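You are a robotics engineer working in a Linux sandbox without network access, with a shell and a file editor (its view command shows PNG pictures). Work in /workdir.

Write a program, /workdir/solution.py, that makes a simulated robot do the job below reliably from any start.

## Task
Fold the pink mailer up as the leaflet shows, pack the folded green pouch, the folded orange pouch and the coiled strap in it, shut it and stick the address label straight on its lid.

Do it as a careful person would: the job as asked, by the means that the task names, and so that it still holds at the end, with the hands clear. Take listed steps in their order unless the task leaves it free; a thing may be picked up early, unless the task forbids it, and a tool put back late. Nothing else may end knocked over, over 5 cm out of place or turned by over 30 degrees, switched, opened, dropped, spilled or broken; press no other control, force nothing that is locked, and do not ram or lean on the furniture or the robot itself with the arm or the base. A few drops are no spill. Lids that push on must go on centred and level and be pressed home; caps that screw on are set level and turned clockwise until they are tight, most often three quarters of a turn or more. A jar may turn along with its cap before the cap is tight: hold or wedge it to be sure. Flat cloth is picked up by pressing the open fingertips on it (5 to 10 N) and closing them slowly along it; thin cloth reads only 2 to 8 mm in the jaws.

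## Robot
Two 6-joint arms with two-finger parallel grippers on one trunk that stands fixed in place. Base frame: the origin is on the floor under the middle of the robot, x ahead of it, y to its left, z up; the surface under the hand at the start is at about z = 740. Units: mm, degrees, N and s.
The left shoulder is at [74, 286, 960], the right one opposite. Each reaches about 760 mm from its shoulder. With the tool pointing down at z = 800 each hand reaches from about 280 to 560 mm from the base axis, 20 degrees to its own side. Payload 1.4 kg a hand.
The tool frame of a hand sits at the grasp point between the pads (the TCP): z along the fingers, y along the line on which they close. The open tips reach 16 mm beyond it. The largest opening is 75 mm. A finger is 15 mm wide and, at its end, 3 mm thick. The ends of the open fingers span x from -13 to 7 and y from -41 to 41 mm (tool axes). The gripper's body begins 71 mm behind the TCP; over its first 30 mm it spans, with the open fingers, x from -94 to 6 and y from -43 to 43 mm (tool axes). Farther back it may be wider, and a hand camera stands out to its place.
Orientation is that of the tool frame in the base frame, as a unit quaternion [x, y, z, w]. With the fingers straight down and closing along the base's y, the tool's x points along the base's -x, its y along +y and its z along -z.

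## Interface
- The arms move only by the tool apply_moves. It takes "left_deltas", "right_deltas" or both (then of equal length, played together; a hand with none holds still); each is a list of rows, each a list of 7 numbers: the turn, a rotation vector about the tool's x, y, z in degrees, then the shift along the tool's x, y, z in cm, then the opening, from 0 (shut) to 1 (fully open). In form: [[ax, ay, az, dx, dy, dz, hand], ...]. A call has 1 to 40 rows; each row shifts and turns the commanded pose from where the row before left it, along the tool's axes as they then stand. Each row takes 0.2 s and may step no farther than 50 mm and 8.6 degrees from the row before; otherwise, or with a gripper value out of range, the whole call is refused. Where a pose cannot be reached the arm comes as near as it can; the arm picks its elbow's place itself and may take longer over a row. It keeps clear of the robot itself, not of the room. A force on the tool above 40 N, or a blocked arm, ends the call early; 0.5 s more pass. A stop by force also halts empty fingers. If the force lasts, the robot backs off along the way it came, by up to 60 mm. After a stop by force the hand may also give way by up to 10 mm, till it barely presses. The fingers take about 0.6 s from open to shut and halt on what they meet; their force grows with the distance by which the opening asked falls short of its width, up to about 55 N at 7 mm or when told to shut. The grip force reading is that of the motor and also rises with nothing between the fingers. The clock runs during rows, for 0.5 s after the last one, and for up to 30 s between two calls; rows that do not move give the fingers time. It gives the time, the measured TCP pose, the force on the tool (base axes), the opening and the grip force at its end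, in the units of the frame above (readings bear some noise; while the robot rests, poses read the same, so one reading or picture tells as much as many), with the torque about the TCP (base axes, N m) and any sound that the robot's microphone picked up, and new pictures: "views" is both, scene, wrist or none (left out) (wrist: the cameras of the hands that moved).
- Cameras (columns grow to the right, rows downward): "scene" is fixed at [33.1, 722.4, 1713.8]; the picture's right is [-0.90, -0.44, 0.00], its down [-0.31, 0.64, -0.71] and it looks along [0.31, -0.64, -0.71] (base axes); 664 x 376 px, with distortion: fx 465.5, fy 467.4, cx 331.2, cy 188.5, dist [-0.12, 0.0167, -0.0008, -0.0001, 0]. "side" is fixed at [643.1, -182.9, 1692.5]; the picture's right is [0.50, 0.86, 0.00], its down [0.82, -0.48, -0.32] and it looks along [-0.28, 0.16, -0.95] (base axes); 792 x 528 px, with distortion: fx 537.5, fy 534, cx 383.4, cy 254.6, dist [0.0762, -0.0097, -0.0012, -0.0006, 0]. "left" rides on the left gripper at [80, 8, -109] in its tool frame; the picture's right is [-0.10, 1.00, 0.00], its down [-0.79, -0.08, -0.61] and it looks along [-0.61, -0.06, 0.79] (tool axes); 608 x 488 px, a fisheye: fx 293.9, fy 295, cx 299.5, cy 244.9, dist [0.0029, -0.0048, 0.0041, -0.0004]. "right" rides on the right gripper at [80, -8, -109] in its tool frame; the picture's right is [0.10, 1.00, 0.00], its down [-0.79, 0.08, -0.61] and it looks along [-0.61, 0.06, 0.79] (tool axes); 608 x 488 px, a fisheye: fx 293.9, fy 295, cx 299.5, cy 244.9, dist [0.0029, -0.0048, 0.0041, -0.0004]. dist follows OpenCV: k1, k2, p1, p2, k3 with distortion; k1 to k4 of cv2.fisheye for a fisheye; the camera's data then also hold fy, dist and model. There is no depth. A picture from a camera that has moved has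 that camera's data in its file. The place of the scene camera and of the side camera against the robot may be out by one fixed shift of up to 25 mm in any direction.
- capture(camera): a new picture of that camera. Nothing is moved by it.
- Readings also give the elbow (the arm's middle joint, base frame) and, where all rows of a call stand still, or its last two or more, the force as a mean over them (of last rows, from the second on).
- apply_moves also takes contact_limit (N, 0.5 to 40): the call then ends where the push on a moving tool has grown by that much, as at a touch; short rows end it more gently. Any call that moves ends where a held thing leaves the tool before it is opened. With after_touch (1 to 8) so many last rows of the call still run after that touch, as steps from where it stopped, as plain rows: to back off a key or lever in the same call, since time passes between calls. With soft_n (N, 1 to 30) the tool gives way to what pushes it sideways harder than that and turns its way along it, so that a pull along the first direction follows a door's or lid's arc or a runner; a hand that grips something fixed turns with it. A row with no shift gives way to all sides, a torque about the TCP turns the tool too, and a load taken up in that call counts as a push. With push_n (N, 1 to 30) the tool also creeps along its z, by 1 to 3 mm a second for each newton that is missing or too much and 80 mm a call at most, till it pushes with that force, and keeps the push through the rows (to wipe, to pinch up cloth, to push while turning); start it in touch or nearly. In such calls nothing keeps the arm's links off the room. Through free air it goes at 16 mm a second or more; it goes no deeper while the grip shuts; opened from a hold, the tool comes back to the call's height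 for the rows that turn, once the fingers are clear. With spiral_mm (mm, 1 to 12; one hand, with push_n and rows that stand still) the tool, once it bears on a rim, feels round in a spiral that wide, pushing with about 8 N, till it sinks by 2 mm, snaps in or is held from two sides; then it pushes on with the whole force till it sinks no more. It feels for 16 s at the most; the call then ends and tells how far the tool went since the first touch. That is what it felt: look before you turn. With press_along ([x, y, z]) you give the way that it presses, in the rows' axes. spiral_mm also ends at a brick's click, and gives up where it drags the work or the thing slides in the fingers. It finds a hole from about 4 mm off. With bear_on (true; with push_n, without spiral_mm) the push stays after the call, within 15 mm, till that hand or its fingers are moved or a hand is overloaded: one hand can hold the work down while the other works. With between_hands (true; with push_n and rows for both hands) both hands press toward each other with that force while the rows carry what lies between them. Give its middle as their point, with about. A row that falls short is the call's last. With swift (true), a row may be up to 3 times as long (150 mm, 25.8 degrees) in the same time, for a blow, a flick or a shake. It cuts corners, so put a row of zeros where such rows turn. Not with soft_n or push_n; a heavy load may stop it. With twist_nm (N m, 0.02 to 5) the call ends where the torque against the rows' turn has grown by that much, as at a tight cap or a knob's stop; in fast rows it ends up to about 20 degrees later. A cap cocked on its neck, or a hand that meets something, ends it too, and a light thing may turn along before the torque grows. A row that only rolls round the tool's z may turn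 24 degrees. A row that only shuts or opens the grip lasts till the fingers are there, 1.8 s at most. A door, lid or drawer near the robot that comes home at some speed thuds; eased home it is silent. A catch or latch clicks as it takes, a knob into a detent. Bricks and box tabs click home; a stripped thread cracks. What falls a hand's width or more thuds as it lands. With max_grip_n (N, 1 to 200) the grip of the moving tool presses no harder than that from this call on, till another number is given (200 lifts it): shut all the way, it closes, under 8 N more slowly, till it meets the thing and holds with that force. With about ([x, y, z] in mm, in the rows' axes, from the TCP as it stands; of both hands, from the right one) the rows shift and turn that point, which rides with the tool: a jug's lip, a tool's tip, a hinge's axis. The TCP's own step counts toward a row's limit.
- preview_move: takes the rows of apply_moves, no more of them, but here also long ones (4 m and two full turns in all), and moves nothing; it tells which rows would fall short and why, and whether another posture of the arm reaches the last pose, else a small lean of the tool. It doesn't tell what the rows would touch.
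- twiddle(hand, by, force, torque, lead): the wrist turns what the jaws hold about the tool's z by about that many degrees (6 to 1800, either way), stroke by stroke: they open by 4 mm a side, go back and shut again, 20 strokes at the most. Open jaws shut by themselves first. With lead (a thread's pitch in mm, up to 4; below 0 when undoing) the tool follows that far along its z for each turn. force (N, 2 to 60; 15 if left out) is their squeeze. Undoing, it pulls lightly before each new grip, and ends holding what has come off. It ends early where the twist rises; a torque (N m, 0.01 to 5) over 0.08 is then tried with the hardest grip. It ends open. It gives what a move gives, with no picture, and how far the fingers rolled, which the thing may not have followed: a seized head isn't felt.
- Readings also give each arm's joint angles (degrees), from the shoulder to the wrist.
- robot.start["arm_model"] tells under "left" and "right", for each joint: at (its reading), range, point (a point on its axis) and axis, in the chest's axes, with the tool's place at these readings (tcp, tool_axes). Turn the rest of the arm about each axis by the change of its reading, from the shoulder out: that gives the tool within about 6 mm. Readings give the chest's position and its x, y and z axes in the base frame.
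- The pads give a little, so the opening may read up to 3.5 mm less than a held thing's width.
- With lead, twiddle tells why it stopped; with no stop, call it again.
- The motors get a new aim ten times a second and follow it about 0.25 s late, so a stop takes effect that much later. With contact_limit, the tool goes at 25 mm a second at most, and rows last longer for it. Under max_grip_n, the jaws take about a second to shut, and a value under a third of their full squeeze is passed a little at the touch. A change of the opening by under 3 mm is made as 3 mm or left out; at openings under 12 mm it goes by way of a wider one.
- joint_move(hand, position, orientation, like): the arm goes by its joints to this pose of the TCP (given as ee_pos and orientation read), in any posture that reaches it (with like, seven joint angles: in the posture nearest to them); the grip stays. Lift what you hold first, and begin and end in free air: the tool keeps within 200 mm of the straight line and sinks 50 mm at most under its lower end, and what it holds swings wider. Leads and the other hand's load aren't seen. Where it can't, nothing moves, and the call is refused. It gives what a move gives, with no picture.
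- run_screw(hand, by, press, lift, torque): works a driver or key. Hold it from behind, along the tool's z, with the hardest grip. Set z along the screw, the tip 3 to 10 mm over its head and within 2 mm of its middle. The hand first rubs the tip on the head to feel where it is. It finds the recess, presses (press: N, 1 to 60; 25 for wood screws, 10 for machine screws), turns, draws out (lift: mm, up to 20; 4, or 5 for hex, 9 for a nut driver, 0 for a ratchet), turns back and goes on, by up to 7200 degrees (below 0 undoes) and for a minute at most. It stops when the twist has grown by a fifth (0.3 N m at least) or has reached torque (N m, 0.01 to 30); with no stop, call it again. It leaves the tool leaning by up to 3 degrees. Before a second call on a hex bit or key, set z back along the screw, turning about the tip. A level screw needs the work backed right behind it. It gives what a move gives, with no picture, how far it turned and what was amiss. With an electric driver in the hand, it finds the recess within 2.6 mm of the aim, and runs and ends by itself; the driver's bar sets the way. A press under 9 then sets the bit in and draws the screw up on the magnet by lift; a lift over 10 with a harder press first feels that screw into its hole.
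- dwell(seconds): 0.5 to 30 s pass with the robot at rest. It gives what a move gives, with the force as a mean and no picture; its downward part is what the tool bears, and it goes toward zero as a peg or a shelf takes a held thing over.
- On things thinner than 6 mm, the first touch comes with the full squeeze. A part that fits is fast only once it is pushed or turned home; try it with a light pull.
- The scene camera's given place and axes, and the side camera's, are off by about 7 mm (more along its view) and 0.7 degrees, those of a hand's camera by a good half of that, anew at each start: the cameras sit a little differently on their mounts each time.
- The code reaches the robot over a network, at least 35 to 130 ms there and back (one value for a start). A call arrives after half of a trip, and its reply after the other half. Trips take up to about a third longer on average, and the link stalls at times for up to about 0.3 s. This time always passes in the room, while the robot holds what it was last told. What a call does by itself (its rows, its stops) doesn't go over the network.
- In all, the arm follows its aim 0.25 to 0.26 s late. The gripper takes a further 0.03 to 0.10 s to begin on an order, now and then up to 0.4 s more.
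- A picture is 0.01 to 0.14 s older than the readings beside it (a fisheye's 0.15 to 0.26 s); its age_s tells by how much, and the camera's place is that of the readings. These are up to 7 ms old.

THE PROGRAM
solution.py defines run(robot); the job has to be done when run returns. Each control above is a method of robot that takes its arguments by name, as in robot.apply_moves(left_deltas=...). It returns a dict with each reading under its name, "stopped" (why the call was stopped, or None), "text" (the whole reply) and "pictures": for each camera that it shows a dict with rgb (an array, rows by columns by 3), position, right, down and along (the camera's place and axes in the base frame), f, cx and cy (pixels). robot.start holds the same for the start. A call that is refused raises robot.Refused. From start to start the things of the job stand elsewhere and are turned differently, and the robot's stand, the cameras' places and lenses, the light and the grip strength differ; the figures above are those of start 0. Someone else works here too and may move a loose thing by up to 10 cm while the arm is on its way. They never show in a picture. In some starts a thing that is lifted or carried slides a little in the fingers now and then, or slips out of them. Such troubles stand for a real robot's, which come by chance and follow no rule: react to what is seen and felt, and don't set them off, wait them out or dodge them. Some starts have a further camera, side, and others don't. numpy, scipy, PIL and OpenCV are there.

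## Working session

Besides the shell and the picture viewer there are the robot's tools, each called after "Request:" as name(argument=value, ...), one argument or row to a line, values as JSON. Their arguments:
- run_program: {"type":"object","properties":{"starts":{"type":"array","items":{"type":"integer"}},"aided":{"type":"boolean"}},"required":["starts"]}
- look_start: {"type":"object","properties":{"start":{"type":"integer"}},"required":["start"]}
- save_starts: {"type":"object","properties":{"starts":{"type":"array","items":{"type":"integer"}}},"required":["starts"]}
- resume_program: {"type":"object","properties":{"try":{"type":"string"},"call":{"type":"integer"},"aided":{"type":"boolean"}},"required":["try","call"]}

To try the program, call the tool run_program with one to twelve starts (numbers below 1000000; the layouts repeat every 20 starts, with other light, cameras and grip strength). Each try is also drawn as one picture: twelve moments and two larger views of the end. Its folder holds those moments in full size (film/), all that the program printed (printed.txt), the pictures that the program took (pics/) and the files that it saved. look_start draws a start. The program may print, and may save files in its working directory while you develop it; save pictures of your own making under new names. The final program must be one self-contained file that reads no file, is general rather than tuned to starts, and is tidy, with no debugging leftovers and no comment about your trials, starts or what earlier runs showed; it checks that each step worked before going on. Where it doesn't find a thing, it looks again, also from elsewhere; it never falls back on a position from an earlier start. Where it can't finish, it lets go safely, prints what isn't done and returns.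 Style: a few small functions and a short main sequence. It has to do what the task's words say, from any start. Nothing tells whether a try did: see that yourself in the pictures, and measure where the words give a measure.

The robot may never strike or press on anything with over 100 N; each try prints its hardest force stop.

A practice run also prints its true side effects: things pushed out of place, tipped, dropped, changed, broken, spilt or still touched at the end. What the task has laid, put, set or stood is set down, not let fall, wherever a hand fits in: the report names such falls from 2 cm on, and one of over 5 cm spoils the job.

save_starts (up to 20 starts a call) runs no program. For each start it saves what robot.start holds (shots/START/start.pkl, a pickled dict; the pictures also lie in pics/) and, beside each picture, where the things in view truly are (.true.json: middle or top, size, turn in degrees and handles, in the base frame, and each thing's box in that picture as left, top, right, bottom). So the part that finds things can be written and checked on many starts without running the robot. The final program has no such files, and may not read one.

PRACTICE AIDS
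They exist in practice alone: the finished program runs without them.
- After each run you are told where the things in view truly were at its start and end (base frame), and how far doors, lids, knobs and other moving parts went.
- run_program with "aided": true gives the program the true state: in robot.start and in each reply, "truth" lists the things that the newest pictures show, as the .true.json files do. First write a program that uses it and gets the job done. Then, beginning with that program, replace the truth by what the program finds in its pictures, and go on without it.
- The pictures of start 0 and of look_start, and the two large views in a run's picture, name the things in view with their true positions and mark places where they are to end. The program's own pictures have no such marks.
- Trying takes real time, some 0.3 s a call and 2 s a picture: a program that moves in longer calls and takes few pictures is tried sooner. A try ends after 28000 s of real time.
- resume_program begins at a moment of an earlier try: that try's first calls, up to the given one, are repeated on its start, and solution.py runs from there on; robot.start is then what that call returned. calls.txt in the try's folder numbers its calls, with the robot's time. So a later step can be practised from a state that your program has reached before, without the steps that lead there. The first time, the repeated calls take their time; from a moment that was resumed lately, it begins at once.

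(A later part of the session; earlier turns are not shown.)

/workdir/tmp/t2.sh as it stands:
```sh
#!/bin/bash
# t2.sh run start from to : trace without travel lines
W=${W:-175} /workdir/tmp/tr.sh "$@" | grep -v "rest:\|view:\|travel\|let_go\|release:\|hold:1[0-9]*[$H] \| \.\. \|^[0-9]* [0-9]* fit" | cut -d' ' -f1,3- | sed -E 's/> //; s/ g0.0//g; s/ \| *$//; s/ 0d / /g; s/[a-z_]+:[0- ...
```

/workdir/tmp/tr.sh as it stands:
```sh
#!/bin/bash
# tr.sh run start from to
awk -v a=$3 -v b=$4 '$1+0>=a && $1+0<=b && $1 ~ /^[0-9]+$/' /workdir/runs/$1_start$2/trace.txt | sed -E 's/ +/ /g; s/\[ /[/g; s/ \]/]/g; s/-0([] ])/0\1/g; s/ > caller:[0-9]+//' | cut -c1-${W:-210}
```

```bash
cd /workdir; cat src/f_close.py
```

```text
# ---------------------------------------------------------------- the lid

def lid_frame(lid):
    return hinge(np.r_[0, LID_HINGE], X, lid)


def lid_point(lid, radius, off=0):
    """(v, z) of a point on the lid, this far from its hinge and off its outer face."""
    return LID_HINGE + radius * polar(lid + 90) + off * polar(lid)


def tuck_point(lid, tuck, radius, off):
    return lid_point(lid, LID_LENGTH) + radius * polar(lid + tuck + 90) + off * polar(lid + tuck)


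def wing_way(job, s, angle, off, radius=39, force=0, height=54, bearing=None):
    """Shut fingertips this far from a wing's crease and off its outer face."""
    c, n = polar(angle)
    radial, onward = np.array([c, -n, 0]), np.array([-n, -c, 0])
    point = np.r_[85, LID_HINGE] + height * Z + radius * radial - off * onward
    along = slant(np.interp(angle, (0, 150), (52, 56)), bearing or np.interp(angle, (-20, 0, 70, 160), (0, 8, 45, 85)))
    return job.way(s, place(lid_frame(job.angles["lid"] + c * min(force, 2.8) * 4), point), along, force=force * onward)


def fold_wing(job, s):
    """Fold a wing far over, then ease it outward, so that the tuck can be bent down past it."""
    def at(*arguments, **options):
        return wing_way(job, s, *arguments, **options)

    grab(job, -s)
    job.travel(s, at(90, 90, 60))
    job.go(s, at(0, 26, 95), at(0, 24))
    job.push(s, [at(a, 5, force=min(np.interp(a, (120, 165), (2.8, 3.5)), a / 8)) for a in np.linspace(0, 165, 17)], 70)
    if job.lag(s) > 30:
        raise Trouble("the wing is stuck")
    job.wait(2.5, s)
    job.push(s, [at(a, 5, bearing=85) for a in (135, 110)] + [at(90, 8, bearing=75), at(90, 8, 72, bearing=85)], 90, 1.2)
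    job.go(s, at(90, -25, 72, bearing=88), at(90, -25, bearing=88))
    job.go(s, at(90, 3, bearing=88), speed=40)
    job.go(s, at(90, -8, bearing=88), at(90, -8, 80, bearing=80), at(60, 30, 85))
    job.angles["wing", s] = 80
    job.done.add(("wing", s))
    ungrab(job, -s)
    job.rest(-s)
    job.look(s, {("wing", s): (0, 110), "lid": (-25, 25)})


def close_wings(job):
    """Ease both wings inward at once, so that they clear the side walls."""
    def both(*offs):
        return {s: [wing_way(job, s, 90, off, 38, height=76, bearing=15) for off in offs] for s in job.arms}

    for s, (way,) in both(65).items():
        job.travel(s, way)
    job.move(both(25))
    job.move(both(-4, -4, -4), 30)
    job.move(both(65))
    for s in job.arms:
        job.angles["wing", s] = 94
        job.rest(s)


def crease_tuck(job):
    """Pinch the tuck and turn it about its crease."""
    def at(tuck, lid, gap=0, moment=0, back=0):
        frame = lid_frame(job.angles["lid"] + lid) @ hinge(np.array([0, 56.6, 171.9]), X, tuck)
        way = job.way(RIGHT, place(frame, (58, 56.6, 203.9 + back)), frame[:3, :3] @ lean(20), OUT, gap, (0, moment / 0.11, 0))
        lever = (place(job.box @ frame, (58, 56.6, 171.9)) - place(way.pose, TIP)) / 1000
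        return way._replace(load=way.load + np.r_[0, 0, 0, job.box[:3, 0] * moment + np.cross(lever, way.load[:3])])
    grab(job, LEFT)
    job.travel(RIGHT, job.way(RIGHT, (150, -20, 250), lean(20, 35), OUT, 60))
    job.go(RIGHT, at(45, -15, 60, back=75), at(25, -3, 60, back=45), at(20, 0, 60))
    job.go(RIGHT, *[at(20, 0)] * 5, max_grip_n=15)
    if job.gap(RIGHT) > 0.8:
        job.push(RIGHT, [at(tuck, lid, moment=0.19) for tuck, lid in ((40, -3), (65, -8), (88, -16), (108, -26))], 100, 1, 30)
        job.wait(2)
        job.push(RIGHT, [at(85, -10, moment=0.08), at(65, -3), at(65, -3, 40), at(65, -3, 40, back=45)], 100, 1, 30)
    else:
        job.go(RIGHT, at(20, 0, 60), at(25, -3, 60, back=45), at(45, -15, 60, back=75))
    job.go(RIGHT, job.way(RIGHT, (140, -50, 230), lean(25, 35), OUT), max_grip_n=200)
    ungrab(job, LEFT)
    job.rest(LEFT)
    job.look(RIGHT, {"tuck": (0, 110), "lid": (-25, 25)})


def nose(job, lid, tuck, force, forward, off=2.5, radius=12, u=10, inward=18, gap=30, tilt=0):
    """The fingertip nearer the robot on the tuck's outer face."""
    R = rot(X, forward)
    return job.way(RIGHT, (u, *tuck_point(lid, tuck, radius, off)), R @ lean(inward), R @ OUT, gap,
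                   -force * np.r_[0, polar(tilt)[::-1]], -Y)


def felt_tuck(job, radius):
    """The tuck's angle, from how near to the lid's hinge the fingertip on it has come."""
    angles = np.arange(60, 175)
    reach = [np.linalg.norm(tuck_point(0, a, radius, 3.5) - LID_HINGE) for a in angles]
    return angles[np.argmin(np.abs(reach - np.linalg.norm(job.tip(RIGHT)[1:] - LID_HINGE)))]


def bend_tuck(job):
    """Press the tuck far over, harder and harder, so that it springs back to square with the lid."""
    def at(lid, tuck, force, off=3.5, radius=40):
        lid += lean_back
        return nose(job, lid, tuck, force, np.interp(lid + tuck, (60, 150), (25, 62)), off, radius, 35, 22, 0, max(90 - lid - tuck, -22))
    start, lean_back = job.angles["tuck"], job.angles["lid"] + 4
    grab(job, LEFT)
    job.travel(RIGHT, job.way(RIGHT, (140, -40, 235), lean(25, 35), OUT))
    job.go(RIGHT, at(-4, start, 0, 30, 50), at(-4, start, 0, 12))
    job.push(RIGHT, [at(np.interp(a, (58, 80, 100, 150), (-4, 5, 3, -10)), a, min(4.6, (a - start) * 0.09))
                     for a in np.linspace(start, 150, 11)])
    for force in np.arange(5.5, 12):
        job.push(RIGHT, [at(-10, 152, force)] * 4)
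        if felt_tuck(job, 40) > 146:
            break
    if felt_tuck(job, 40) > 128:
        job.done.add("tuck")
    job.wait(1.5)
    job.push(RIGHT, [at(-6, 130, 1), at(-4, 105, 0), at(-4, 85, 0), at(-4, 80, 0, 20)], 70)
    job.go(RIGHT, job.way(RIGHT, (140, -40, 215), lean(25, 35), OUT))
    ungrab(job, LEFT)
    job.rest(LEFT)
    job.look(RIGHT, {"tuck": (30, 120), "lid": (-25, 25)})


def tip_lid(job):
    """Press on the tuck, farther out if need be, till the upright lid starts to come forward."""
    lid, tuck = job.angles["lid"], job.angles["tuck"]
    job.travel(RIGHT, job.way(RIGHT, (130, -10, 215), lean(20, 22), OUT, 30))
    for radius in (13.5, 20, 26):
        job.go(RIGHT, nose(job, lid, tuck, 0, 22, 18, radius))
        job.go(RIGHT, nose(job, lid, tuck, 0, 22, radius=radius), *[
            nose(job, angle, tuck + bend, force, forward, radius=radius, tilt=tilt) for angle, bend, force, forward, tilt in (
                (lid + 3, 4, 5, 21, 14), (max(10, lid + 8), 10, 5, 17, 10), (max(20, lid + 10), 8, 4.3, 11, 3))], speed=30)
        if job.behind(RIGHT) @ (Y + Z) < 3:
            return
        job.go(RIGHT, nose(job, lid + 6, tuck, 0, 20, 8, radius), speed=30)
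    raise Trouble("the lid does not come forward")


def lower_lid(job):
    """Lower the lid with one finger on it and one on the tuck, steer the tuck inside, and press the lid home."""
    rest, tuck = job.angles["lid"], job.angles["tuck"]

    def wedge(lid, tuck, on_lid, on_tuck, force, off=2.5):
        a, b = lid_point(lid, LID_LENGTH - on_lid, off), tuck_point(lid, tuck, on_tuck, off)
        R = rot(X, np.degrees(np.arctan2(*(a - b)[::-1])))
        return job.way(RIGHT, (10, *(a + b) / 2), R @ lean(18), R @ OUT, np.linalg.norm(a - b),
                       (0, 0, -force * np.clip((lid - rest) / 40, 0, 1)))

    def top(lid, force, forward=-5, off=2.5):
        return job.way(RIGHT, (10, *lid_point(lid, LID_LENGTH - 30, off)), rot(X, forward) @ lean(18), OUT, 50, (0, 0, -force), Y)

    def follow(speed, *ways):
        job.go(RIGHT, *ways, speed=speed)
        if job.lag(RIGHT) > 18:
            raise Trouble("the lid is caught")

    if rest < 25:
        tip_lid(job)
        follow(40, nose(job, max(30, rest + 12), tuck + 5, 3.2, 5), wedge(42, tuck + 3, 20, 20, 2.4), wedge(50, tuck + 3, 20, 20, 2))
        expected = job.box
        job.angles.update(lid=42, tuck=105)
        with contextlib.suppress(Trouble):
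            job.look(LEFT, {"lid": (20, 70), "tuck": (80, 130)})
        if apart(expected, job.box)[0] < 14:
            job.box = expected
    else:
        way = wedge(min(rest, 70), tuck, 34, 30, 0, 6)
        job.travel(RIGHT, withdrawn(way, 60))
        job.go(RIGHT, way, speed=60)
    if rest < 62:
        follow(30, wedge(50, tuck, 34, 34, 1, 4), wedge(50, tuck, 36, 36, 1.5))
        follow(30, wedge(52, 105, 36, 36, 1.8), wedge(54, 118, 36, 36, 1.8))
        follow(30, wedge(62, 118, 35, 33, 2.2), wedge(69, 114, 35, 29, 2.2))
    follow(20, wedge(72, 112, 35, 28, 3.2), wedge(77, 106, 33, 21, 3.4))
    force = 3.2 * np.clip((85 - rest) / 40, 0, 1)
    follow(20, top(77, force, 20), top(78, force, 0))
    follow(20, top(84, 3.5), top(90, 4))
    job.go(RIGHT, top(90, 14), speed=30)
    job.wait(3)
    job.go(RIGHT, top(90, 0), top(90, 0, off=75))
    job.angles.update(lid=90, tuck=90)
    job.look(RIGHT, {"lid": (0, 92), "tuck": (30, 120)})


def shut_lid(job):
    """Fold the wings and the tuck in, as far as they need it, and lower the lid."""
    if job.angles["lid"] < 25:
        for s in (LEFT, RIGHT):
            until(job, "fold a wing", lambda: ("wing", s) in job.done and job.angles["wing", s] > 50, fold_wing, s)
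        until(job, "move the tray up", lambda: job.box[0, 3] > 402, drag, flat(422, job.box[1, 3], -90))
        until(job, "crease the tuck", lambda: job.angles["tuck"] > 35, crease_tuck)
        until(job, "fold the tuck", lambda: "tuck" in job.done and job.angles["tuck"] > 64, bend_tuck)
    if job.angles["lid"] < 58:
        close_wings(job)
    lower_lid(job)


def close_mailer(job):
    until(job, "shut the lid", lambda: job.angles["lid"] > 85, shut_lid, tries=4)
    job.angles.update({"lid": 90, "tuck": 90, ("wing", RIGHT): 90, ("wing", LEFT): 90})
    job.fixed.update(CREASES)


# ---------------------------------------------------------------- the label

LABEL_PLACE = flat(19, 0, 0, 0)
LID_TOP = 63.0
Pinch = namedtuple("Pinch", "camera pitch turn")


def label_way(job, frame, pinch, v, z, gap=0):
    """The left hand at the near end of a label, one finger over it and one under."""
    R = rot(X, -pinch.pitch) @ rot(Z, pinch.turn)
    return job.way(LEFT, (0, v, z), R @ Y, R @ (pinch.camera * X), gap, frame=frame)


def press_way(job, u, v, z, force=0, box=None):
    return job.way(RIGHT, (u, v, z), lean(35, -5), OUT, force=(0, 0, -force), frame=box)


def plan_label(job):
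    """A pinch that reaches the label on its feeder, and a pose of the mailer in which it reaches the lid."""
    left, right = job.arms[LEFT], job.arms[RIGHT]
    pinches = [Pinch(*p) for p in block((1, -1), (32, 37, 42), (0, 10, -10, 20, -20))]
    pinches = [p for p in pinches if all(left.reaches(label_way(job, job.things["label"], p, v, z), 4) for v, z in ((-29, 75), (-50, 100)))]
    moves = block((0, 20, 40, 60, 80), (0, -8, -16, -24, -32, -40, 8, 16))

    def cost(option):
        pinch, (ahead, turn) = option
        return (pinch.pitch - 32) / 4 + abs(pinch.turn) / 4 + ahead / 30 + abs(turn) / 8 + (ahead > 0 or turn != 0)

    for pinch, (ahead, turn) in sorted(itertools.product(pinches, moves), key=cost):
        box = job.box @ flat(0, ahead + abs(turn) * 1.2, turn, 0)
        if (job.table.intrusion([(-110, 130, -60, 80)], box) == 0 and right.reaches(press_way(job, 25, 35, LID_TOP, box=box), 6)
                and all(left.reaches(label_way(job, box @ LABEL_PLACE, pinch, v, z), 7) for v, z in ((-15, 115), (-27, 68), (-50, 72)))):
            return pinch, box
    raise Trouble("the label cannot be brought to the lid")


def push_mailer(job):
    """Push the shut mailer by its front wall with both hands, to where the label can be laid on it."""
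    box = plan_label(job)[1]

    def both(*steps):
        return {s: [job.way(s, (78, v, z), lean(24, 18), OUT, frame=frame) for v, z, frame in steps] for s in job.arms}

    job.move(both((-78, 105, job.box), (-76, 28, job.box)))
    job.move(both(*[(-60, 28, blend(job.box, box, t)) for t in np.linspace(0, 1, 4)], (-57, 28, box)), 50, 15)
    job.box = box
    job.move(both((-76, 30, box), (-78, 105, box)))
    job.rest(LEFT)
    job.look(RIGHT)


def see_label(job):
    """Measure the label on its feeder from close above."""
    for _ in range(3):
        label = job.things["label"]
        toward = (job.arms[LEFT].points[0] - label[:3, 3]) * (1, 1, 0)
        ways = (job.way(LEFT, (back, 0, 165), lean(leaning), OUT, 75, frame=flat(*label[:2, 3], np.degrees(np.arctan2(toward[1], toward[0])) + 180 + turn))
                for turn in (0, -35, -70) for leaning, back in ((10, 10), (25, 55), (40, 100)))
        way = next((way for way in ways if job.arms[LEFT].reaches(way, 6)), None)
        if way:
            job.travel(LEFT, way, max_grip_n=200)
            score, job.things["label"] = find_exactly("label", [job.view(LEFT)], label, 130)
            if score > 0.4 and apart(label, job.things["label"])[0] < 40:
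                return
        if not way or score < 0.4:
            locate(job, "label")
    raise Trouble("the label is not seen clearly")


def take_label(job, pinch):
    """Pinch the end that hangs over the feeder and peel the label off."""
    def at(v, z, gap=0):
        return label_way(job, job.things["label"], pinch, v, z, gap)
    job.travel(LEFT, at(-45, 140, 24))
    job.go(LEFT, at(-52, 82, 24))
    job.go(LEFT, at(-45, 76, 24), at(-29, 75, 24), speed=40)
    job.go(LEFT, *[at(-29, 75)] * 5, max_grip_n=30)
    job.go(LEFT, at(-31, 90), at(-35, 115), speed=20)
    job.go(LEFT, at(-35, 150), speed=40)


def above_label(job, u):
    return job.way(RIGHT, (u, 60, 160), lean(0, 20), gap=75)


def label_in_hand(job, pinch):
    """How the label hangs in the fingers over the lid, seen by the other hand, against how it should."""
    job.go(RIGHT, above_label(job, 19))
    frame = job.box @ LABEL_PLACE @ pose(rot(X, -pinch.pitch - 4), (0, -15, 125)) @ flat(0, 29, 0, -LOOKS["label"].height)
    score, seen = find("label", [job.view(RIGHT)], frame, 24, 1, np.arange(-30, 31, 1), 1)
    job.go(RIGHT, above_label(job, 170))
    if score < 0.3:
        raise Trouble("the label is not in the fingers")
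    return inv(frame) @ seen


def stick_label(job):
    """Lay the label on the lid far end first, hold it there while the fingers let go, and press it on."""
    see_label(job)
    pinch, _ = plan_label(job)
    take_label(job, pinch)
    frame = job.box @ LABEL_PLACE

    def at(v, z, gap=0):
        return label_way(job, frame, pinch, v, z, gap)

    job.travel(RIGHT, above_label(job, 170))
    job.travel(LEFT, at(-15, 150))
    job.go(LEFT, at(-15, 125))
    slip = label_in_hand(job, pinch)
    frame = frame @ inv(flat(slip[0, 3], np.clip(slip[1, 3], -6, 6), yaw_of(slip), 0))
    job.travel(RIGHT, press_way(job, 130, 40, 110))
    job.go(LEFT, at(-15, 108), speed=60)
    job.go(LEFT, at(-15, 101 + (pinch.pitch - 32)), at(-21, 88), at(-26, 76), at(-27, 68), speed=20)
    job.done.add("label laid")
    job.go(RIGHT, press_way(job, 25, 25, 90), press_way(job, 25, 25, 70))
    job.go(RIGHT, press_way(job, 25, 25, 61), press_way(job, 25, 25, 61, 8), speed=30)
    job.go(LEFT, at(-26, 70, 8), at(-25, 72, 12), at(-25, 72, 12), at(-52, 72, 12), speed=20)
    job.go(LEFT, at(-45, 125, 12))
    job.rest(LEFT)
    for u, v in ((0, 30), (38, 30), (19, 0), (0, -30), (38, -30)):
        job.go(RIGHT, raised(job.arms[RIGHT].goal, 0), raised(job.arms[RIGHT].goal, 12), press_way(job, u, v, 72),
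               press_way(job, u, v, 62), press_way(job, u, v, 61, 7), speed=45)
    release(job, RIGHT, 70)
    job.look(RIGHT)


def label_is_on(job):
    """Whether the label is seen lying straight on the lid."""
    if "label laid" not in job.done:
        return False
    job.travel(RIGHT, job.way(RIGHT, (50, 0, 140), lean(15), OUT, 75))
    plane = job.box @ LABEL_PLACE @ pose(p=(0, 0, LID_TOP - LOOKS["label"].height))
    score, seen = find("label", [job.view(RIGHT)], plane, 30, 1.5, np.arange(-30, 31, 1.5), 1)
    job.rest(RIGHT)
    if score < 0.3 or abs(yaw_of(inv(plane) @ seen)) > 10:
        raise Trouble("the label does not lie straight on the lid")
    return True


def label_mailer(job):
    """Stick the address label on the lid."""
    until(job, "bring the mailer within reach", lambda: apart(plan_label(job)[1], job.box)[0] < 1, push_mailer)
    until(job, "stick the label on", lambda: label_is_on(job), stick_label)


def pack(job):
    """Pack the green pouch, the orange pouch and the strap."""
    for name in ITEMS:
        until(job, f"pack the {name}", lambda: name in job.done, pack_item, name, tries=4)


STAGES = (survey, make_room, fold_walls, fold_sides, pack, close_mailer, label_mailer)


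def run(robot):
    cv2.setNumThreads(1)
    job, left = Job(robot), list(STAGES)
    try:
        while left:
            left[0](job)
            left.pop(0)
        print("The mailer is folded, packed, shut and labelled.")
    except Trouble as trouble:
        print(f"Stopped: {trouble}. Not done: {', '.join(stage.__name__.replace('_', ' ') for stage in left)}.")
        try:
            job.let_go()
        except Trouble as further:
            print(f"The hands could not be drawn back fully: {further}.")
```

```bash
cd /workdir; W=220 bash tmp/t2.sh 095 45 568 612
```

```text
568 look (416,-109,-94) err(15,-12,-3) lid=90 tuck=90
568 STICK_LABEL
573 find label 0.77 (404,272,-103) err(15,9,-2)
575 take_label:2033 | l [-391 -90 83] e[-1 -1 1] F[1 0 1] g24.2
576 take_label:2034 | l [-386 -70 73] e[0 -3 -2] F[1 -1 2] g24.2
577 take_label:2035 | l [-387 -61 84] e[-1 6 9] 3d F[1 -2 3] g0.3
578 take_label:2036 | l [-388 -73 112] e[0 0 -3] F[1 3 -1] g0.3
579 take_label:2037 | l [-387 -75 147] e[1 -2 -3] F[-1 -1 -1] g0.3
582 stick_label:2067 | l [19 -14 129] e[0 1 4] F[1 0 1] g0.3
583 .. label_in_hand:2046 ['right hand out of reach, approached as far as the arm can: row 3 (row 3: the arm would meet the other arm; short by 5.0 mm and 0.0 degrees)']
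583 label_in_hand:2046 | r [97 60 162] e[78 0 2] F[0 3 1] g74.7
584 .. label_in_hand:2046 ['right hand out of reach, approached as far as the arm can: row 1 (row 1: the arm would meet the other arm; short by 26.0 mm and 0.0 degrees)']
584 label_in_hand:2046 | r [97 60 162] e[78 0 2] F[0 0 0] g74.7
585 .. label_in_hand:2046 ['right hand out of reach, approached as far as the arm can: row 1 (row 1: the arm would meet the other arm; short by 25.0 mm and 0.0 degrees)']
585 label_in_hand:2046 | r [97 60 162] e[78 0 2] F[0 0 0] g74.7
588 find label 0.36 (382,-122,-95) err(11,-55,-2)
589 label_in_hand:2049 | r [245 63 163] e[75 3 3] F[-1 -3 -1] g74.7
591 stick_label:2071 | l [22 -20 110] e[-1 1 2] F[-4 -2 1] g0.3
592 stick_label:2072 | l [26 -30 77] e[2 3 9] 1d F[0 0 1] g0.3 | lid=88 tuck=91
593 stick_label:2074 | r [103 32 75] e[78 7 5] 1d F[0 0 1]
594 stick_label:2075 | r [117 12 39] e[92 -13 -22] 5d F[-1 -4 2] | tuck=92
595 stick_label:2076 | l [26 -52 77] e[2 6 5] 1d F[2 2 0] g11.8 | tuck=94 lid=85 box=(410, -98, -96, 0)
596 stick_label:2077 | l [23 -53 119] e[-1 -2 -6] F[-1 -1 -2] g11.8 | lid=69 tuck=103 box=(389, -97, -104, 0)
598 stick_label:2080 | r [91 18 40] e[91 -12 -21] 5d F[1 -4 0]
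599 stick_label:2080 | r [126 19 44] e[88 -11 -17] 4d F[0 1 -1]
600 stick_label:2080 | r [109 -9 44] e[90 -9 -17] 4d F[0 2 0]
601 stick_label:2080 | r [90 -41 44] e[90 -11 -17] 4d F[0 -2 1]
602 stick_label:2080 | r [127 -40 46] e[89 -10 -15] 4d F[0 -1 1]
607 fit 58 0.36 (377,-102,-100)
609 look (348,9,-141) err(16,9,-3) lid=90[47] Rwing=90[98]
612 find label 0.44 (366,2,-171) err(-16,6,-33)
```

```bash
cd /workdir; cat src/c_job.py
```

```text
# ---------------------------------------------------------------- moving and looking

def wrench(T, force, point=TIP):
    """A force at a point of the hand, as force and torque about the tool."""
    return np.r_[force, np.cross(T[:3, :3] @ point / 1000, force)]


def unloaded(way):
    return way._replace(load=NO_LOAD)


def raised(way, height):
    return way._replace(pose=pose(p=height * Z) @ way.pose, load=NO_LOAD)


def withdrawn(way, distance):
    return way._replace(pose=way.pose @ pose(p=-distance * Z), load=NO_LOAD)


class Job:
    """The robot, and all that is known about the things on the table."""

    def __init__(self, robot):
        self.robot, self.reading = robot, robot.start
        self.arms = {s: Arm(robot.start, s) for s in (RIGHT, LEFT)}
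        self.box, self.angles, self.spans, self.fixed = None, dict(FLAT), dict(SPANS), set()
        self.sightings, self.views, self.things = [], [], {}
        self.done, self.clicks = set(), 0
        self.table = self.stations = None

    def call(self, control, **arguments):
        try:
            reply = getattr(self.robot, control)(**arguments)
        except self.robot.Refused as refusal:
            raise Trouble(f"{control} was refused: {refusal}")
        self.reading = {**self.reading, **reply}
        self.clicks += sum(line.count("click") for line in reply["text"].split("\n") if line.startswith("heard"))
        for arm in self.arms.values():
            rough = np.array(self.reading[arm.name + "_joint angles"])[JOINTS]
            arm.joints = arm.inverse(read_pose(self.reading, arm.name), rough)[0]
        return reply

    def gap(self, s):
        return self.reading[self.arms[s].name + "_finger_gap"]

    def tip(self, s):
        """Where the fingertips are in the mailer's frame, mirrored for the left hand."""
        return place(inv(self.box) @ self.arms[s].true_pose(), TIP) * (s, 1, 1)

    def behind(self, s):
        """From where the fingertips should be to where they are, in the same axes."""
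        return self.tip(s) - place(inv(self.box) @ self.arms[s].goal.pose, TIP) * (s, 1, 1)

    def lag(self, s):
        return np.linalg.norm(self.behind(s))

    def way(self, s, point, along, camera=NEAR, gap=0, force=(0, 0, 0), pad=None, depth=0, share=1, frame=None):
        """A way point with the fingertips at a point; with pad, the one fingertip on that side."""
        frame, mirror = self.box if frame is None else frame, np.array([s, 1.0, 1.0])
        R, tip = aim(mirror * along, mirror * camera), TIP - depth * Z
        if pad is not None:
            tip = tip + Y * gap / 2 * np.sign(R[:, 1] @ (mirror * pad))
        T = frame @ pose(R, mirror * point - R @ tip)
        return Way(T, gap, wrench(T, frame[:3, :3] @ (mirror * force), tip * (1, share, 1)))

    def move(self, routes, speed=150, spin=38, **options):
        """Take one or both hands through their way points."""
        aims, joints = [], {s: self.arms[s].joints for s in routes}
        for ways in zip(*routes.values()):
            legs = {s: (self.arms[s].goal, way) for s, way in zip(routes, ways)}
            count = int(np.ceil(max(max(*np.divide(apart(a.pose, b.pose), (speed / 5, spin / 5)),
                                        np.linalg.norm(b.load[:3] - a.load[:3]) / 3, 0.5) for a, b in legs.values()) - 1e-6))
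            for t in np.arange(1, count + 1) / count:
                aims.append({})
                for s, (a, b) in legs.items():
                    arm = self.arms[s]
                    arm.goal = Way(blend(a.pose, b.pose, t), a.gap + (b.gap - a.gap) * t, a.load + (b.load - a.load) * t)
                    joints[s] = arm.joints_for(arm.goal, joints[s])
                    aims[-1][s] = arm.nearest(joints[s]), arm.goal.gap
        self.play(aims, options)

    def bridge(self, aims):
        """Put aims in between wherever one row cannot get from one to the next."""
        last, rows = {s: arm.command for s, arm in self.arms.items()}, []
        for aimed in aims:
            count = int(max(np.divide(apart(last[s], T), (48, 8.4)).max() for s, (T, _) in aimed.items())) + 1
            rows += [{s: (blend(last[s], T, k / count), gap) for s, (T, gap) in aimed.items()} for k in range(1, count + 1)]
            last.update({s: T for s, (T, _) in aimed.items()})
        return rows

    def play(self, aims, options):
        """Send the aims as rows; go on after a harmless stop or a row that fell short."""
        hitches = 0
        while aims:
            aims, rows = self.bridge(aims), {}
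            for aimed in aims[:40]:
                for s, (T, gap) in aimed.items():
                    arm = self.arms[s]
                    step, arm.command, arm.gap = inv(arm.command) @ T, T, gap
                    row = [*rotvec(step[:3, :3]), *step[:3, 3] / 10, np.clip(gap / 75, 0, 1)]
                    rows.setdefault(arm.name + "_deltas", []).append([float(x) for x in row])
            reply = self.call("apply_moves", **rows, **options)
            fault = re.search(r"(?:stopped in|out of reach[^\n]*?) row (\d+)", reply["text"])
            if not fault and not reply["stopped"]:
                aims = aims[40:]
                continue
            wanted = {s: (arm.command, arm.gap) for s, arm in self.arms.items()}
            for s, arm in self.arms.items():
                if reply["stopped"]:
                    arm.command, arm.astray = read_pose(self.reading, arm.name), True
                elif s in aims[0] and not self.take_bearings(arm):
                    arm.command = aims[int(fault.group(1)) - 1][s][0]
            hitches += 1
            if not fault or hitches > 6 or reply["stopped"] and "left the tool" not in reply["stopped"]:
                raise Trouble(reply["stopped"] or "a pose is out of reach")
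            row = int(fault.group(1)) - 1 if reply["stopped"] else int(fault.group(1)) + hitches - 1
            aims = [{**wanted, **aimed} if reply["stopped"] else aimed for aimed in aims[row:] or aims[-1:] * (hitches < 2)]

    def take_bearings(self, arm):
        """Make the measured pose the commanded one, if the robot allows it."""
        measured = read_pose(self.reading, arm.name)
        try:
            self.call("joint_move", hand=arm.name, position=list(self.reading[arm.name + "_ee_pos"]),
                      orientation=list(self.reading[arm.name + "_orientation"]),
                      like=list(self.reading[arm.name + "_joint angles"]))
        except Trouble:
            return False
        arm.command, arm.astray = measured, False
        return True

    def go(self, s, *ways, **options):
        self.move({s: ways}, **options)

    def travel(self, s, way, **options):
        """Go to a way point in free air, turning the way that the joints can follow."""
        arm = self.arms[s]
        start, end = arm.inverse(arm.goal.pose, arm.joints)[0], arm.inverse(way.pose)[0]
        between = [pose(arm.forward(start + (end - start) * t)[0][:3, :3], blend(arm.goal.pose, way.pose, t)[:3, 3])
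                   for t in ((1 / 3, 2 / 3) if apart(arm.goal.pose, way.pose)[1] > 60 else ())]
        self.go(s, *[Way(T, way.gap, NO_LOAD) for T in between], way, speed=220, spin=41, **options)
        if arm.astray and self.take_bearings(arm):
            self.go(s, way)

    def push(self, s, ways, speed=50, share=1.0, spin=35):
        """Move one hand while the other, which holds the mailer down, takes up the sideways push."""
        holder = self.arms[-s].goal

        def counter(way):
            side = -share * way.load[:2]
            side = side * min(1, 6 / (np.linalg.norm(side) + 1e-6))
            return holder._replace(load=wrench(holder.pose, np.r_[side, holder.load[2]]))

        self.move({s: ways, -s: [counter(way) for way in ways]}, speed, spin)

    def catch_up(self, sides, axes, within):
        """Push a little harder till the fingertips have made up, along these axes, what friction held them back."""
        for _ in range(4):
            lags = {s: axes * (place(self.arms[s].goal.pose, TIP) - place(self.arms[s].true_pose(), TIP)) for s in sides}
            if max(np.linalg.norm(lag) for lag in lags.values()) < within:
                return
            goals = {s: self.arms[s].goal for s in sides}
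            self.move({s: [goal._replace(load=goal.load + wrench(goal.pose, 1.4 * lags[s] / max(np.linalg.norm(lags[s]), within + 3)))] * 2
                       for s, goal in goals.items()})

    def wait(self, seconds, s=RIGHT):
        self.go(s, *[self.arms[s].goal] * int(seconds * 5))

    def view(self, s):
        """A picture from a hand's camera, once the arm has come to rest."""
        arm, other = self.arms[s], self.arms[-s]
        for _ in range(8):
            before = arm.true_pose()
            self.wait(0.2, s)
            if np.divide(apart(before, arm.true_pose()), (1.2, 0.25)).max() < 1:
                break
        picture = self.call("capture", camera=arm.name)["pictures"][arm.name]
        return View(picture, arm.true_pose() @ arm.camera, arm.solids(self.gap(s))[2:-2] + other.solids(self.gap(-s)))

    def fixed_views(self):
        solids = [part for s, arm in self.arms.items() for part in arm.solids(self.gap(s))]
        pictures = [self.call("capture", camera=name)["pictures"][name]
                    for name in ("scene", "side") if name in self.robot.start["pictures"]]
        return [View(picture, camera_pose(picture), solids) for picture in pictures]

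    def rest_way(self, s):
        """Beside the mailer, out of the other hand's way, with the camera on it."""
        x, y = self.box[:2, 3]
        v, z, leaning, gap = (-25, 190, 40, 75) if "tray" in self.done else (max(min(0, 310 - x), -70), 140, 35, 0)
        along = slant(leaning, np.degrees(np.arctan2(20 - v, 170)))
        return self.way(s, (175, v, z), along, -along * (1, 1, 0), gap, frame=flat(x, y, -90))

    def rest(self, s):
        way = self.rest_way(s)
        distance, angle = apart(self.arms[s].goal.pose, way.pose)
        if distance > 25 or angle > 10:
            self.travel(s, way, max_grip_n=200)

    def look(self, s, unsure=None):
        """From the hand's place of rest, measure where the mailer is and how far its creases are folded."""
        unsure = unsure or {}
        wider = {n: (a - 30, a + 30) for n, a in self.angles.items() if a and n not in self.fixed}
        for side, steps, swing in ((s, ((8, 2), (3, 1)), unsure), (s, ((28, 4), (12, 1), (5, 1)), {**wider, **unsure}),
                                   (-s, ((28, 4), (12, 1), (5, 1)), {**wider, **unsure})):
            if side != s and self.arms[side].goal.load.any():
                break
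            self.rest(side)
            view, swing = self.view(side), {n: np.clip(span, *self.spans[n]) for n, span in swing.items()}
            box, angles = search_mailer(view, self.box, self.angles, swing, steps)
            loose = [n for n in CREASES if (angles[n] or n in swing) and n not in self.fixed]
            _, box, angles, count, share = fit_outline(view, box, angles, loose, (1.0, 0.25), 20.0, (10, 6, 4, 3))
            if count > 50 and share > 0.6:
                self.box, self.angles = box, {n: np.clip(a, *swing.get(n, self.spans[n])) for n, a in angles.items()}
                return
        raise Trouble("the mailer is not seen clearly")

    def let_go(self):
        """Unload both hands, free what they pinch and draw them back from the work."""
        for s, arm in self.arms.items():
            arm.goal = Way(arm.true_pose(), arm.gap, NO_LOAD)
        for s, arm in sorted(self.arms.items(), key=lambda item: -item[1].goal.pose[2, 3]):
            self.take_bearings(arm)
            if self.box is None or apart(arm.goal.pose, self.rest_way(s).pose)[0] < 30:
                continue
            loose = arm.goal._replace(gap=min(75, self.gap(s) + 12) if self.gap(s) > 1.5 else 0)
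            self.go(s, loose, loose, loose, withdrawn(loose, 50), speed=60, max_grip_n=200)
            u, v, z = self.tip(s)
            self.go(s, raised(arm.goal, max(0, 125 - z)), speed=80)
            if v > 35 and u < 190:
                self.go(s, arm.goal._replace(pose=pose(p=s * (190 - u) * self.box[:3, 0]) @ arm.goal.pose), speed=80)
            self.rest(s)


def until(job, what, done, step, *arguments, tries=3):
    """Do a step till it has worked; after trouble, let go and look anew."""
    for _ in range(tries):
        if done():
            return
        try:
            step(job, *arguments)
        except Trouble as trouble:
            print(f"{what}: {trouble}")
            job.let_go()
            job.look(RIGHT, {n: (a - 60, a + 60) for n, a in job.angles.items() if a and n not in job.fixed})
    if not done():
        raise Trouble(f"could not {what}")


# ---------------------------------------------------------------- getting to know the table

def park(job, s):
    job.travel(s, job.way(s, (400, 0, 210), -Z, gap=75, frame=flat(310, 0, -90)))


def viewpoints(job, s, count):
    """Varied way points from which the camera sees the flat blank behind the open fingers."""
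    arm, random, ways = job.arms[s], np.random.default_rng(len(job.sightings)), []
    sight = unit(TIP - arm.mount[:3, 3])
    for roll in np.linspace(95, -25, count):
        for attempt in range(200):
            target = place(job.box, (random.uniform(-70, 70), random.uniform(0, 150), 0))
            bearing = np.degrees(np.arctan2(*(target - arm.points[0])[1::-1]))
            R = (rot(Z, bearing) @ rot(Y, random.uniform(-45, 8)) @ rot(X, random.uniform(-30, 30))
                 @ rot(Z, s * (roll + random.uniform(-1, 1) * attempt / 2)) @ np.diag([-1.0, 1, -1]))
            ray = R @ sight
            tip = target - ray * random.uniform(95, 170) / max(-ray[2], 0.01)
            way = Way(pose(R, tip - R @ TIP), 75, NO_LOAD)
            hand = place(way.pose, np.vstack(hand_parts(75)))
            if ray[2] < -0.5 and hand[:, 0].max() < 560 and (s * hand[:, 1]).max() < 270 and arm.reaches(way):
                ways.append(way)
                break
    return ways


def solve_errors(job, sightings):
    """Both arms' errors and the blank's places that explain the sightings best; also how far each is off."""
    arms, size = list(job.arms.values()), len(ERROR_MEAN)
    places = {key: box for _, _, _, key, box in sightings}
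    torques = [job.arms[s].weight_torques(q) for s, q, *_ in sightings]

    def errors(x):
        own = dict(zip(job.arms, x[:2 * size].reshape(2, -1)))
        boxes = {key: box @ flat(*d, 0) for (key, box), d in zip(places.items(), x[2 * size:].reshape(-1, 3))}
        misses = [inv(boxes[key] @ eye @ inv(job.arms[s].camera)) @ job.arms[s].true_pose(q, own[s], torque)
                  for (s, q, eye, key, _), torque in zip(sightings, torques)]
        return np.concatenate([np.r_[miss[:3, 3], 4 * rotvec(miss[:3, :3])] for miss in misses])

    prior = np.r_[ERROR_MEAN, ERROR_MEAN, np.zeros(3 * len(places))]
    sigma = np.r_[ERROR_SIGMA, ERROR_SIGMA, np.full(3 * len(places), 50.0)]
    x = prior
    for tolerance in (50, 10, 4):
        x, left = regress(errors, x, prior, sigma, tolerance)
    for arm, own in zip(arms, x[:2 * size].reshape(2, -1)):
        arm.errors = own
        arm.goal = arm.goal._replace(pose=arm.true_pose())
    job.box = list(places.values())[-1] @ flat(*x[-3:], 0)
    return np.abs(left).reshape(-1, 6).max(1)


def calibrate(job):
    """Learn the arms' errors from pictures of the flat blank, which has to lie still meanwhile."""
    for _ in range(3):
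        sightings, views, key = [], [], job.reading["time_s"]
        for s, count in ((RIGHT, 5), (LEFT, 5), (RIGHT, 1)):
            park(job, -s)
            for way in viewpoints(job, s, count):
                job.travel(s, way)
                view = job.view(s)
                box, _ = search_mailer(view, job.box, FLAT, {}, ((30, 4), (14, 1), (6, 1)))
                eye, box, _, agree, share = fit_outline(view, box, FLAT, [], (15.0, 4.0), 0.01, (28, 20, 12, 8, 5, 4))
                if agree > 60 and share > 0.75:
                    job.box = box
                    sightings.append((s, job.arms[s].joints, inv(box) @ eye, key, box))
                    views.append(view)
        if min(sum(s == side for s, *_ in sightings) for side in job.arms) < 3:
            continue
        job.views = job.views[-20:] + list(zip(views, sightings))
        for s, arm in job.arms.items():
            arm.camera = find_mount(arm, [view for view, sighting in job.views if sighting[0] == s])
        if solve_errors(job, job.sightings + sightings)[-len(sightings):].max() < 6:
            job.sightings += sightings
            for view, (s, q, *_) in job.views:
                view.camera = job.arms[s].true_pose(q) @ job.arms[s].camera
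            return
    raise Trouble("could not measure the blank")


def overview(job, s, offsets, x=400):
    """Pictures of the table from high up on the hand's own side."""
    views = []
    for u in offsets:
        job.travel(s, job.way(s, (u, 0, 230), lean(np.interp(u, (20, 220), (16, 0)), 12), (0.85, -0.5, 0), gap=75, frame=flat(x, 0, -90)), max_grip_n=200)
        views.append(job.view(s))
    return views


def locate(job, name, views=()):
    """Find a thing anywhere on the table: in these views, else in new ones from elsewhere."""
    s = LEFT if name == "label" else RIGHT
    for more in (lambda: views, lambda: overview(job, s, (240, 420), 440), job.fixed_views, lambda: overview(job, s, (560, 330), 340)):
        seen = more()
        score, where = find_exactly(name, seen, flat(450, -300 * s, 0), 400) if seen else (0, None)
        if score > 0.4:
            job.things[name] = where
            return
    raise Trouble(f"could not find the {name}")


def survey(job):
    """Find the blank, calibrate on it, then find the other things and the free part of the table."""
    views = [View(picture, camera_pose(picture)) for picture in job.robot.start["pictures"].values()]
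    for s in sorted(job.arms, key=lambda s: s * job.arms[s].goal.pose[1, 3]):
        park(job, s)
    score, job.box = find("mailer", views + job.fixed_views(), flat(380, 0, 0), 320, 8)
    if score < 0.25:
        score, job.box = find("mailer", overview(job, RIGHT, (100, 300)), flat(380, 0, 0), 320, 8)
    if score < 0.25:
        raise Trouble("could not find the mailer")
    calibrate(job)
    seen = {}
    for s, offsets in ((RIGHT, (20, 220, 420, 600)), (LEFT, (200, 400))):
        seen[s] = overview(job, s, offsets)
        park(job, s)
    for name in (*ITEMS, "label"):
        locate(job, name, seen[LEFT if name == "label" else RIGHT])
    job.table = Table(seen[RIGHT] + seen[LEFT] + [view for view, _ in job.views], job.box, job.things)
```

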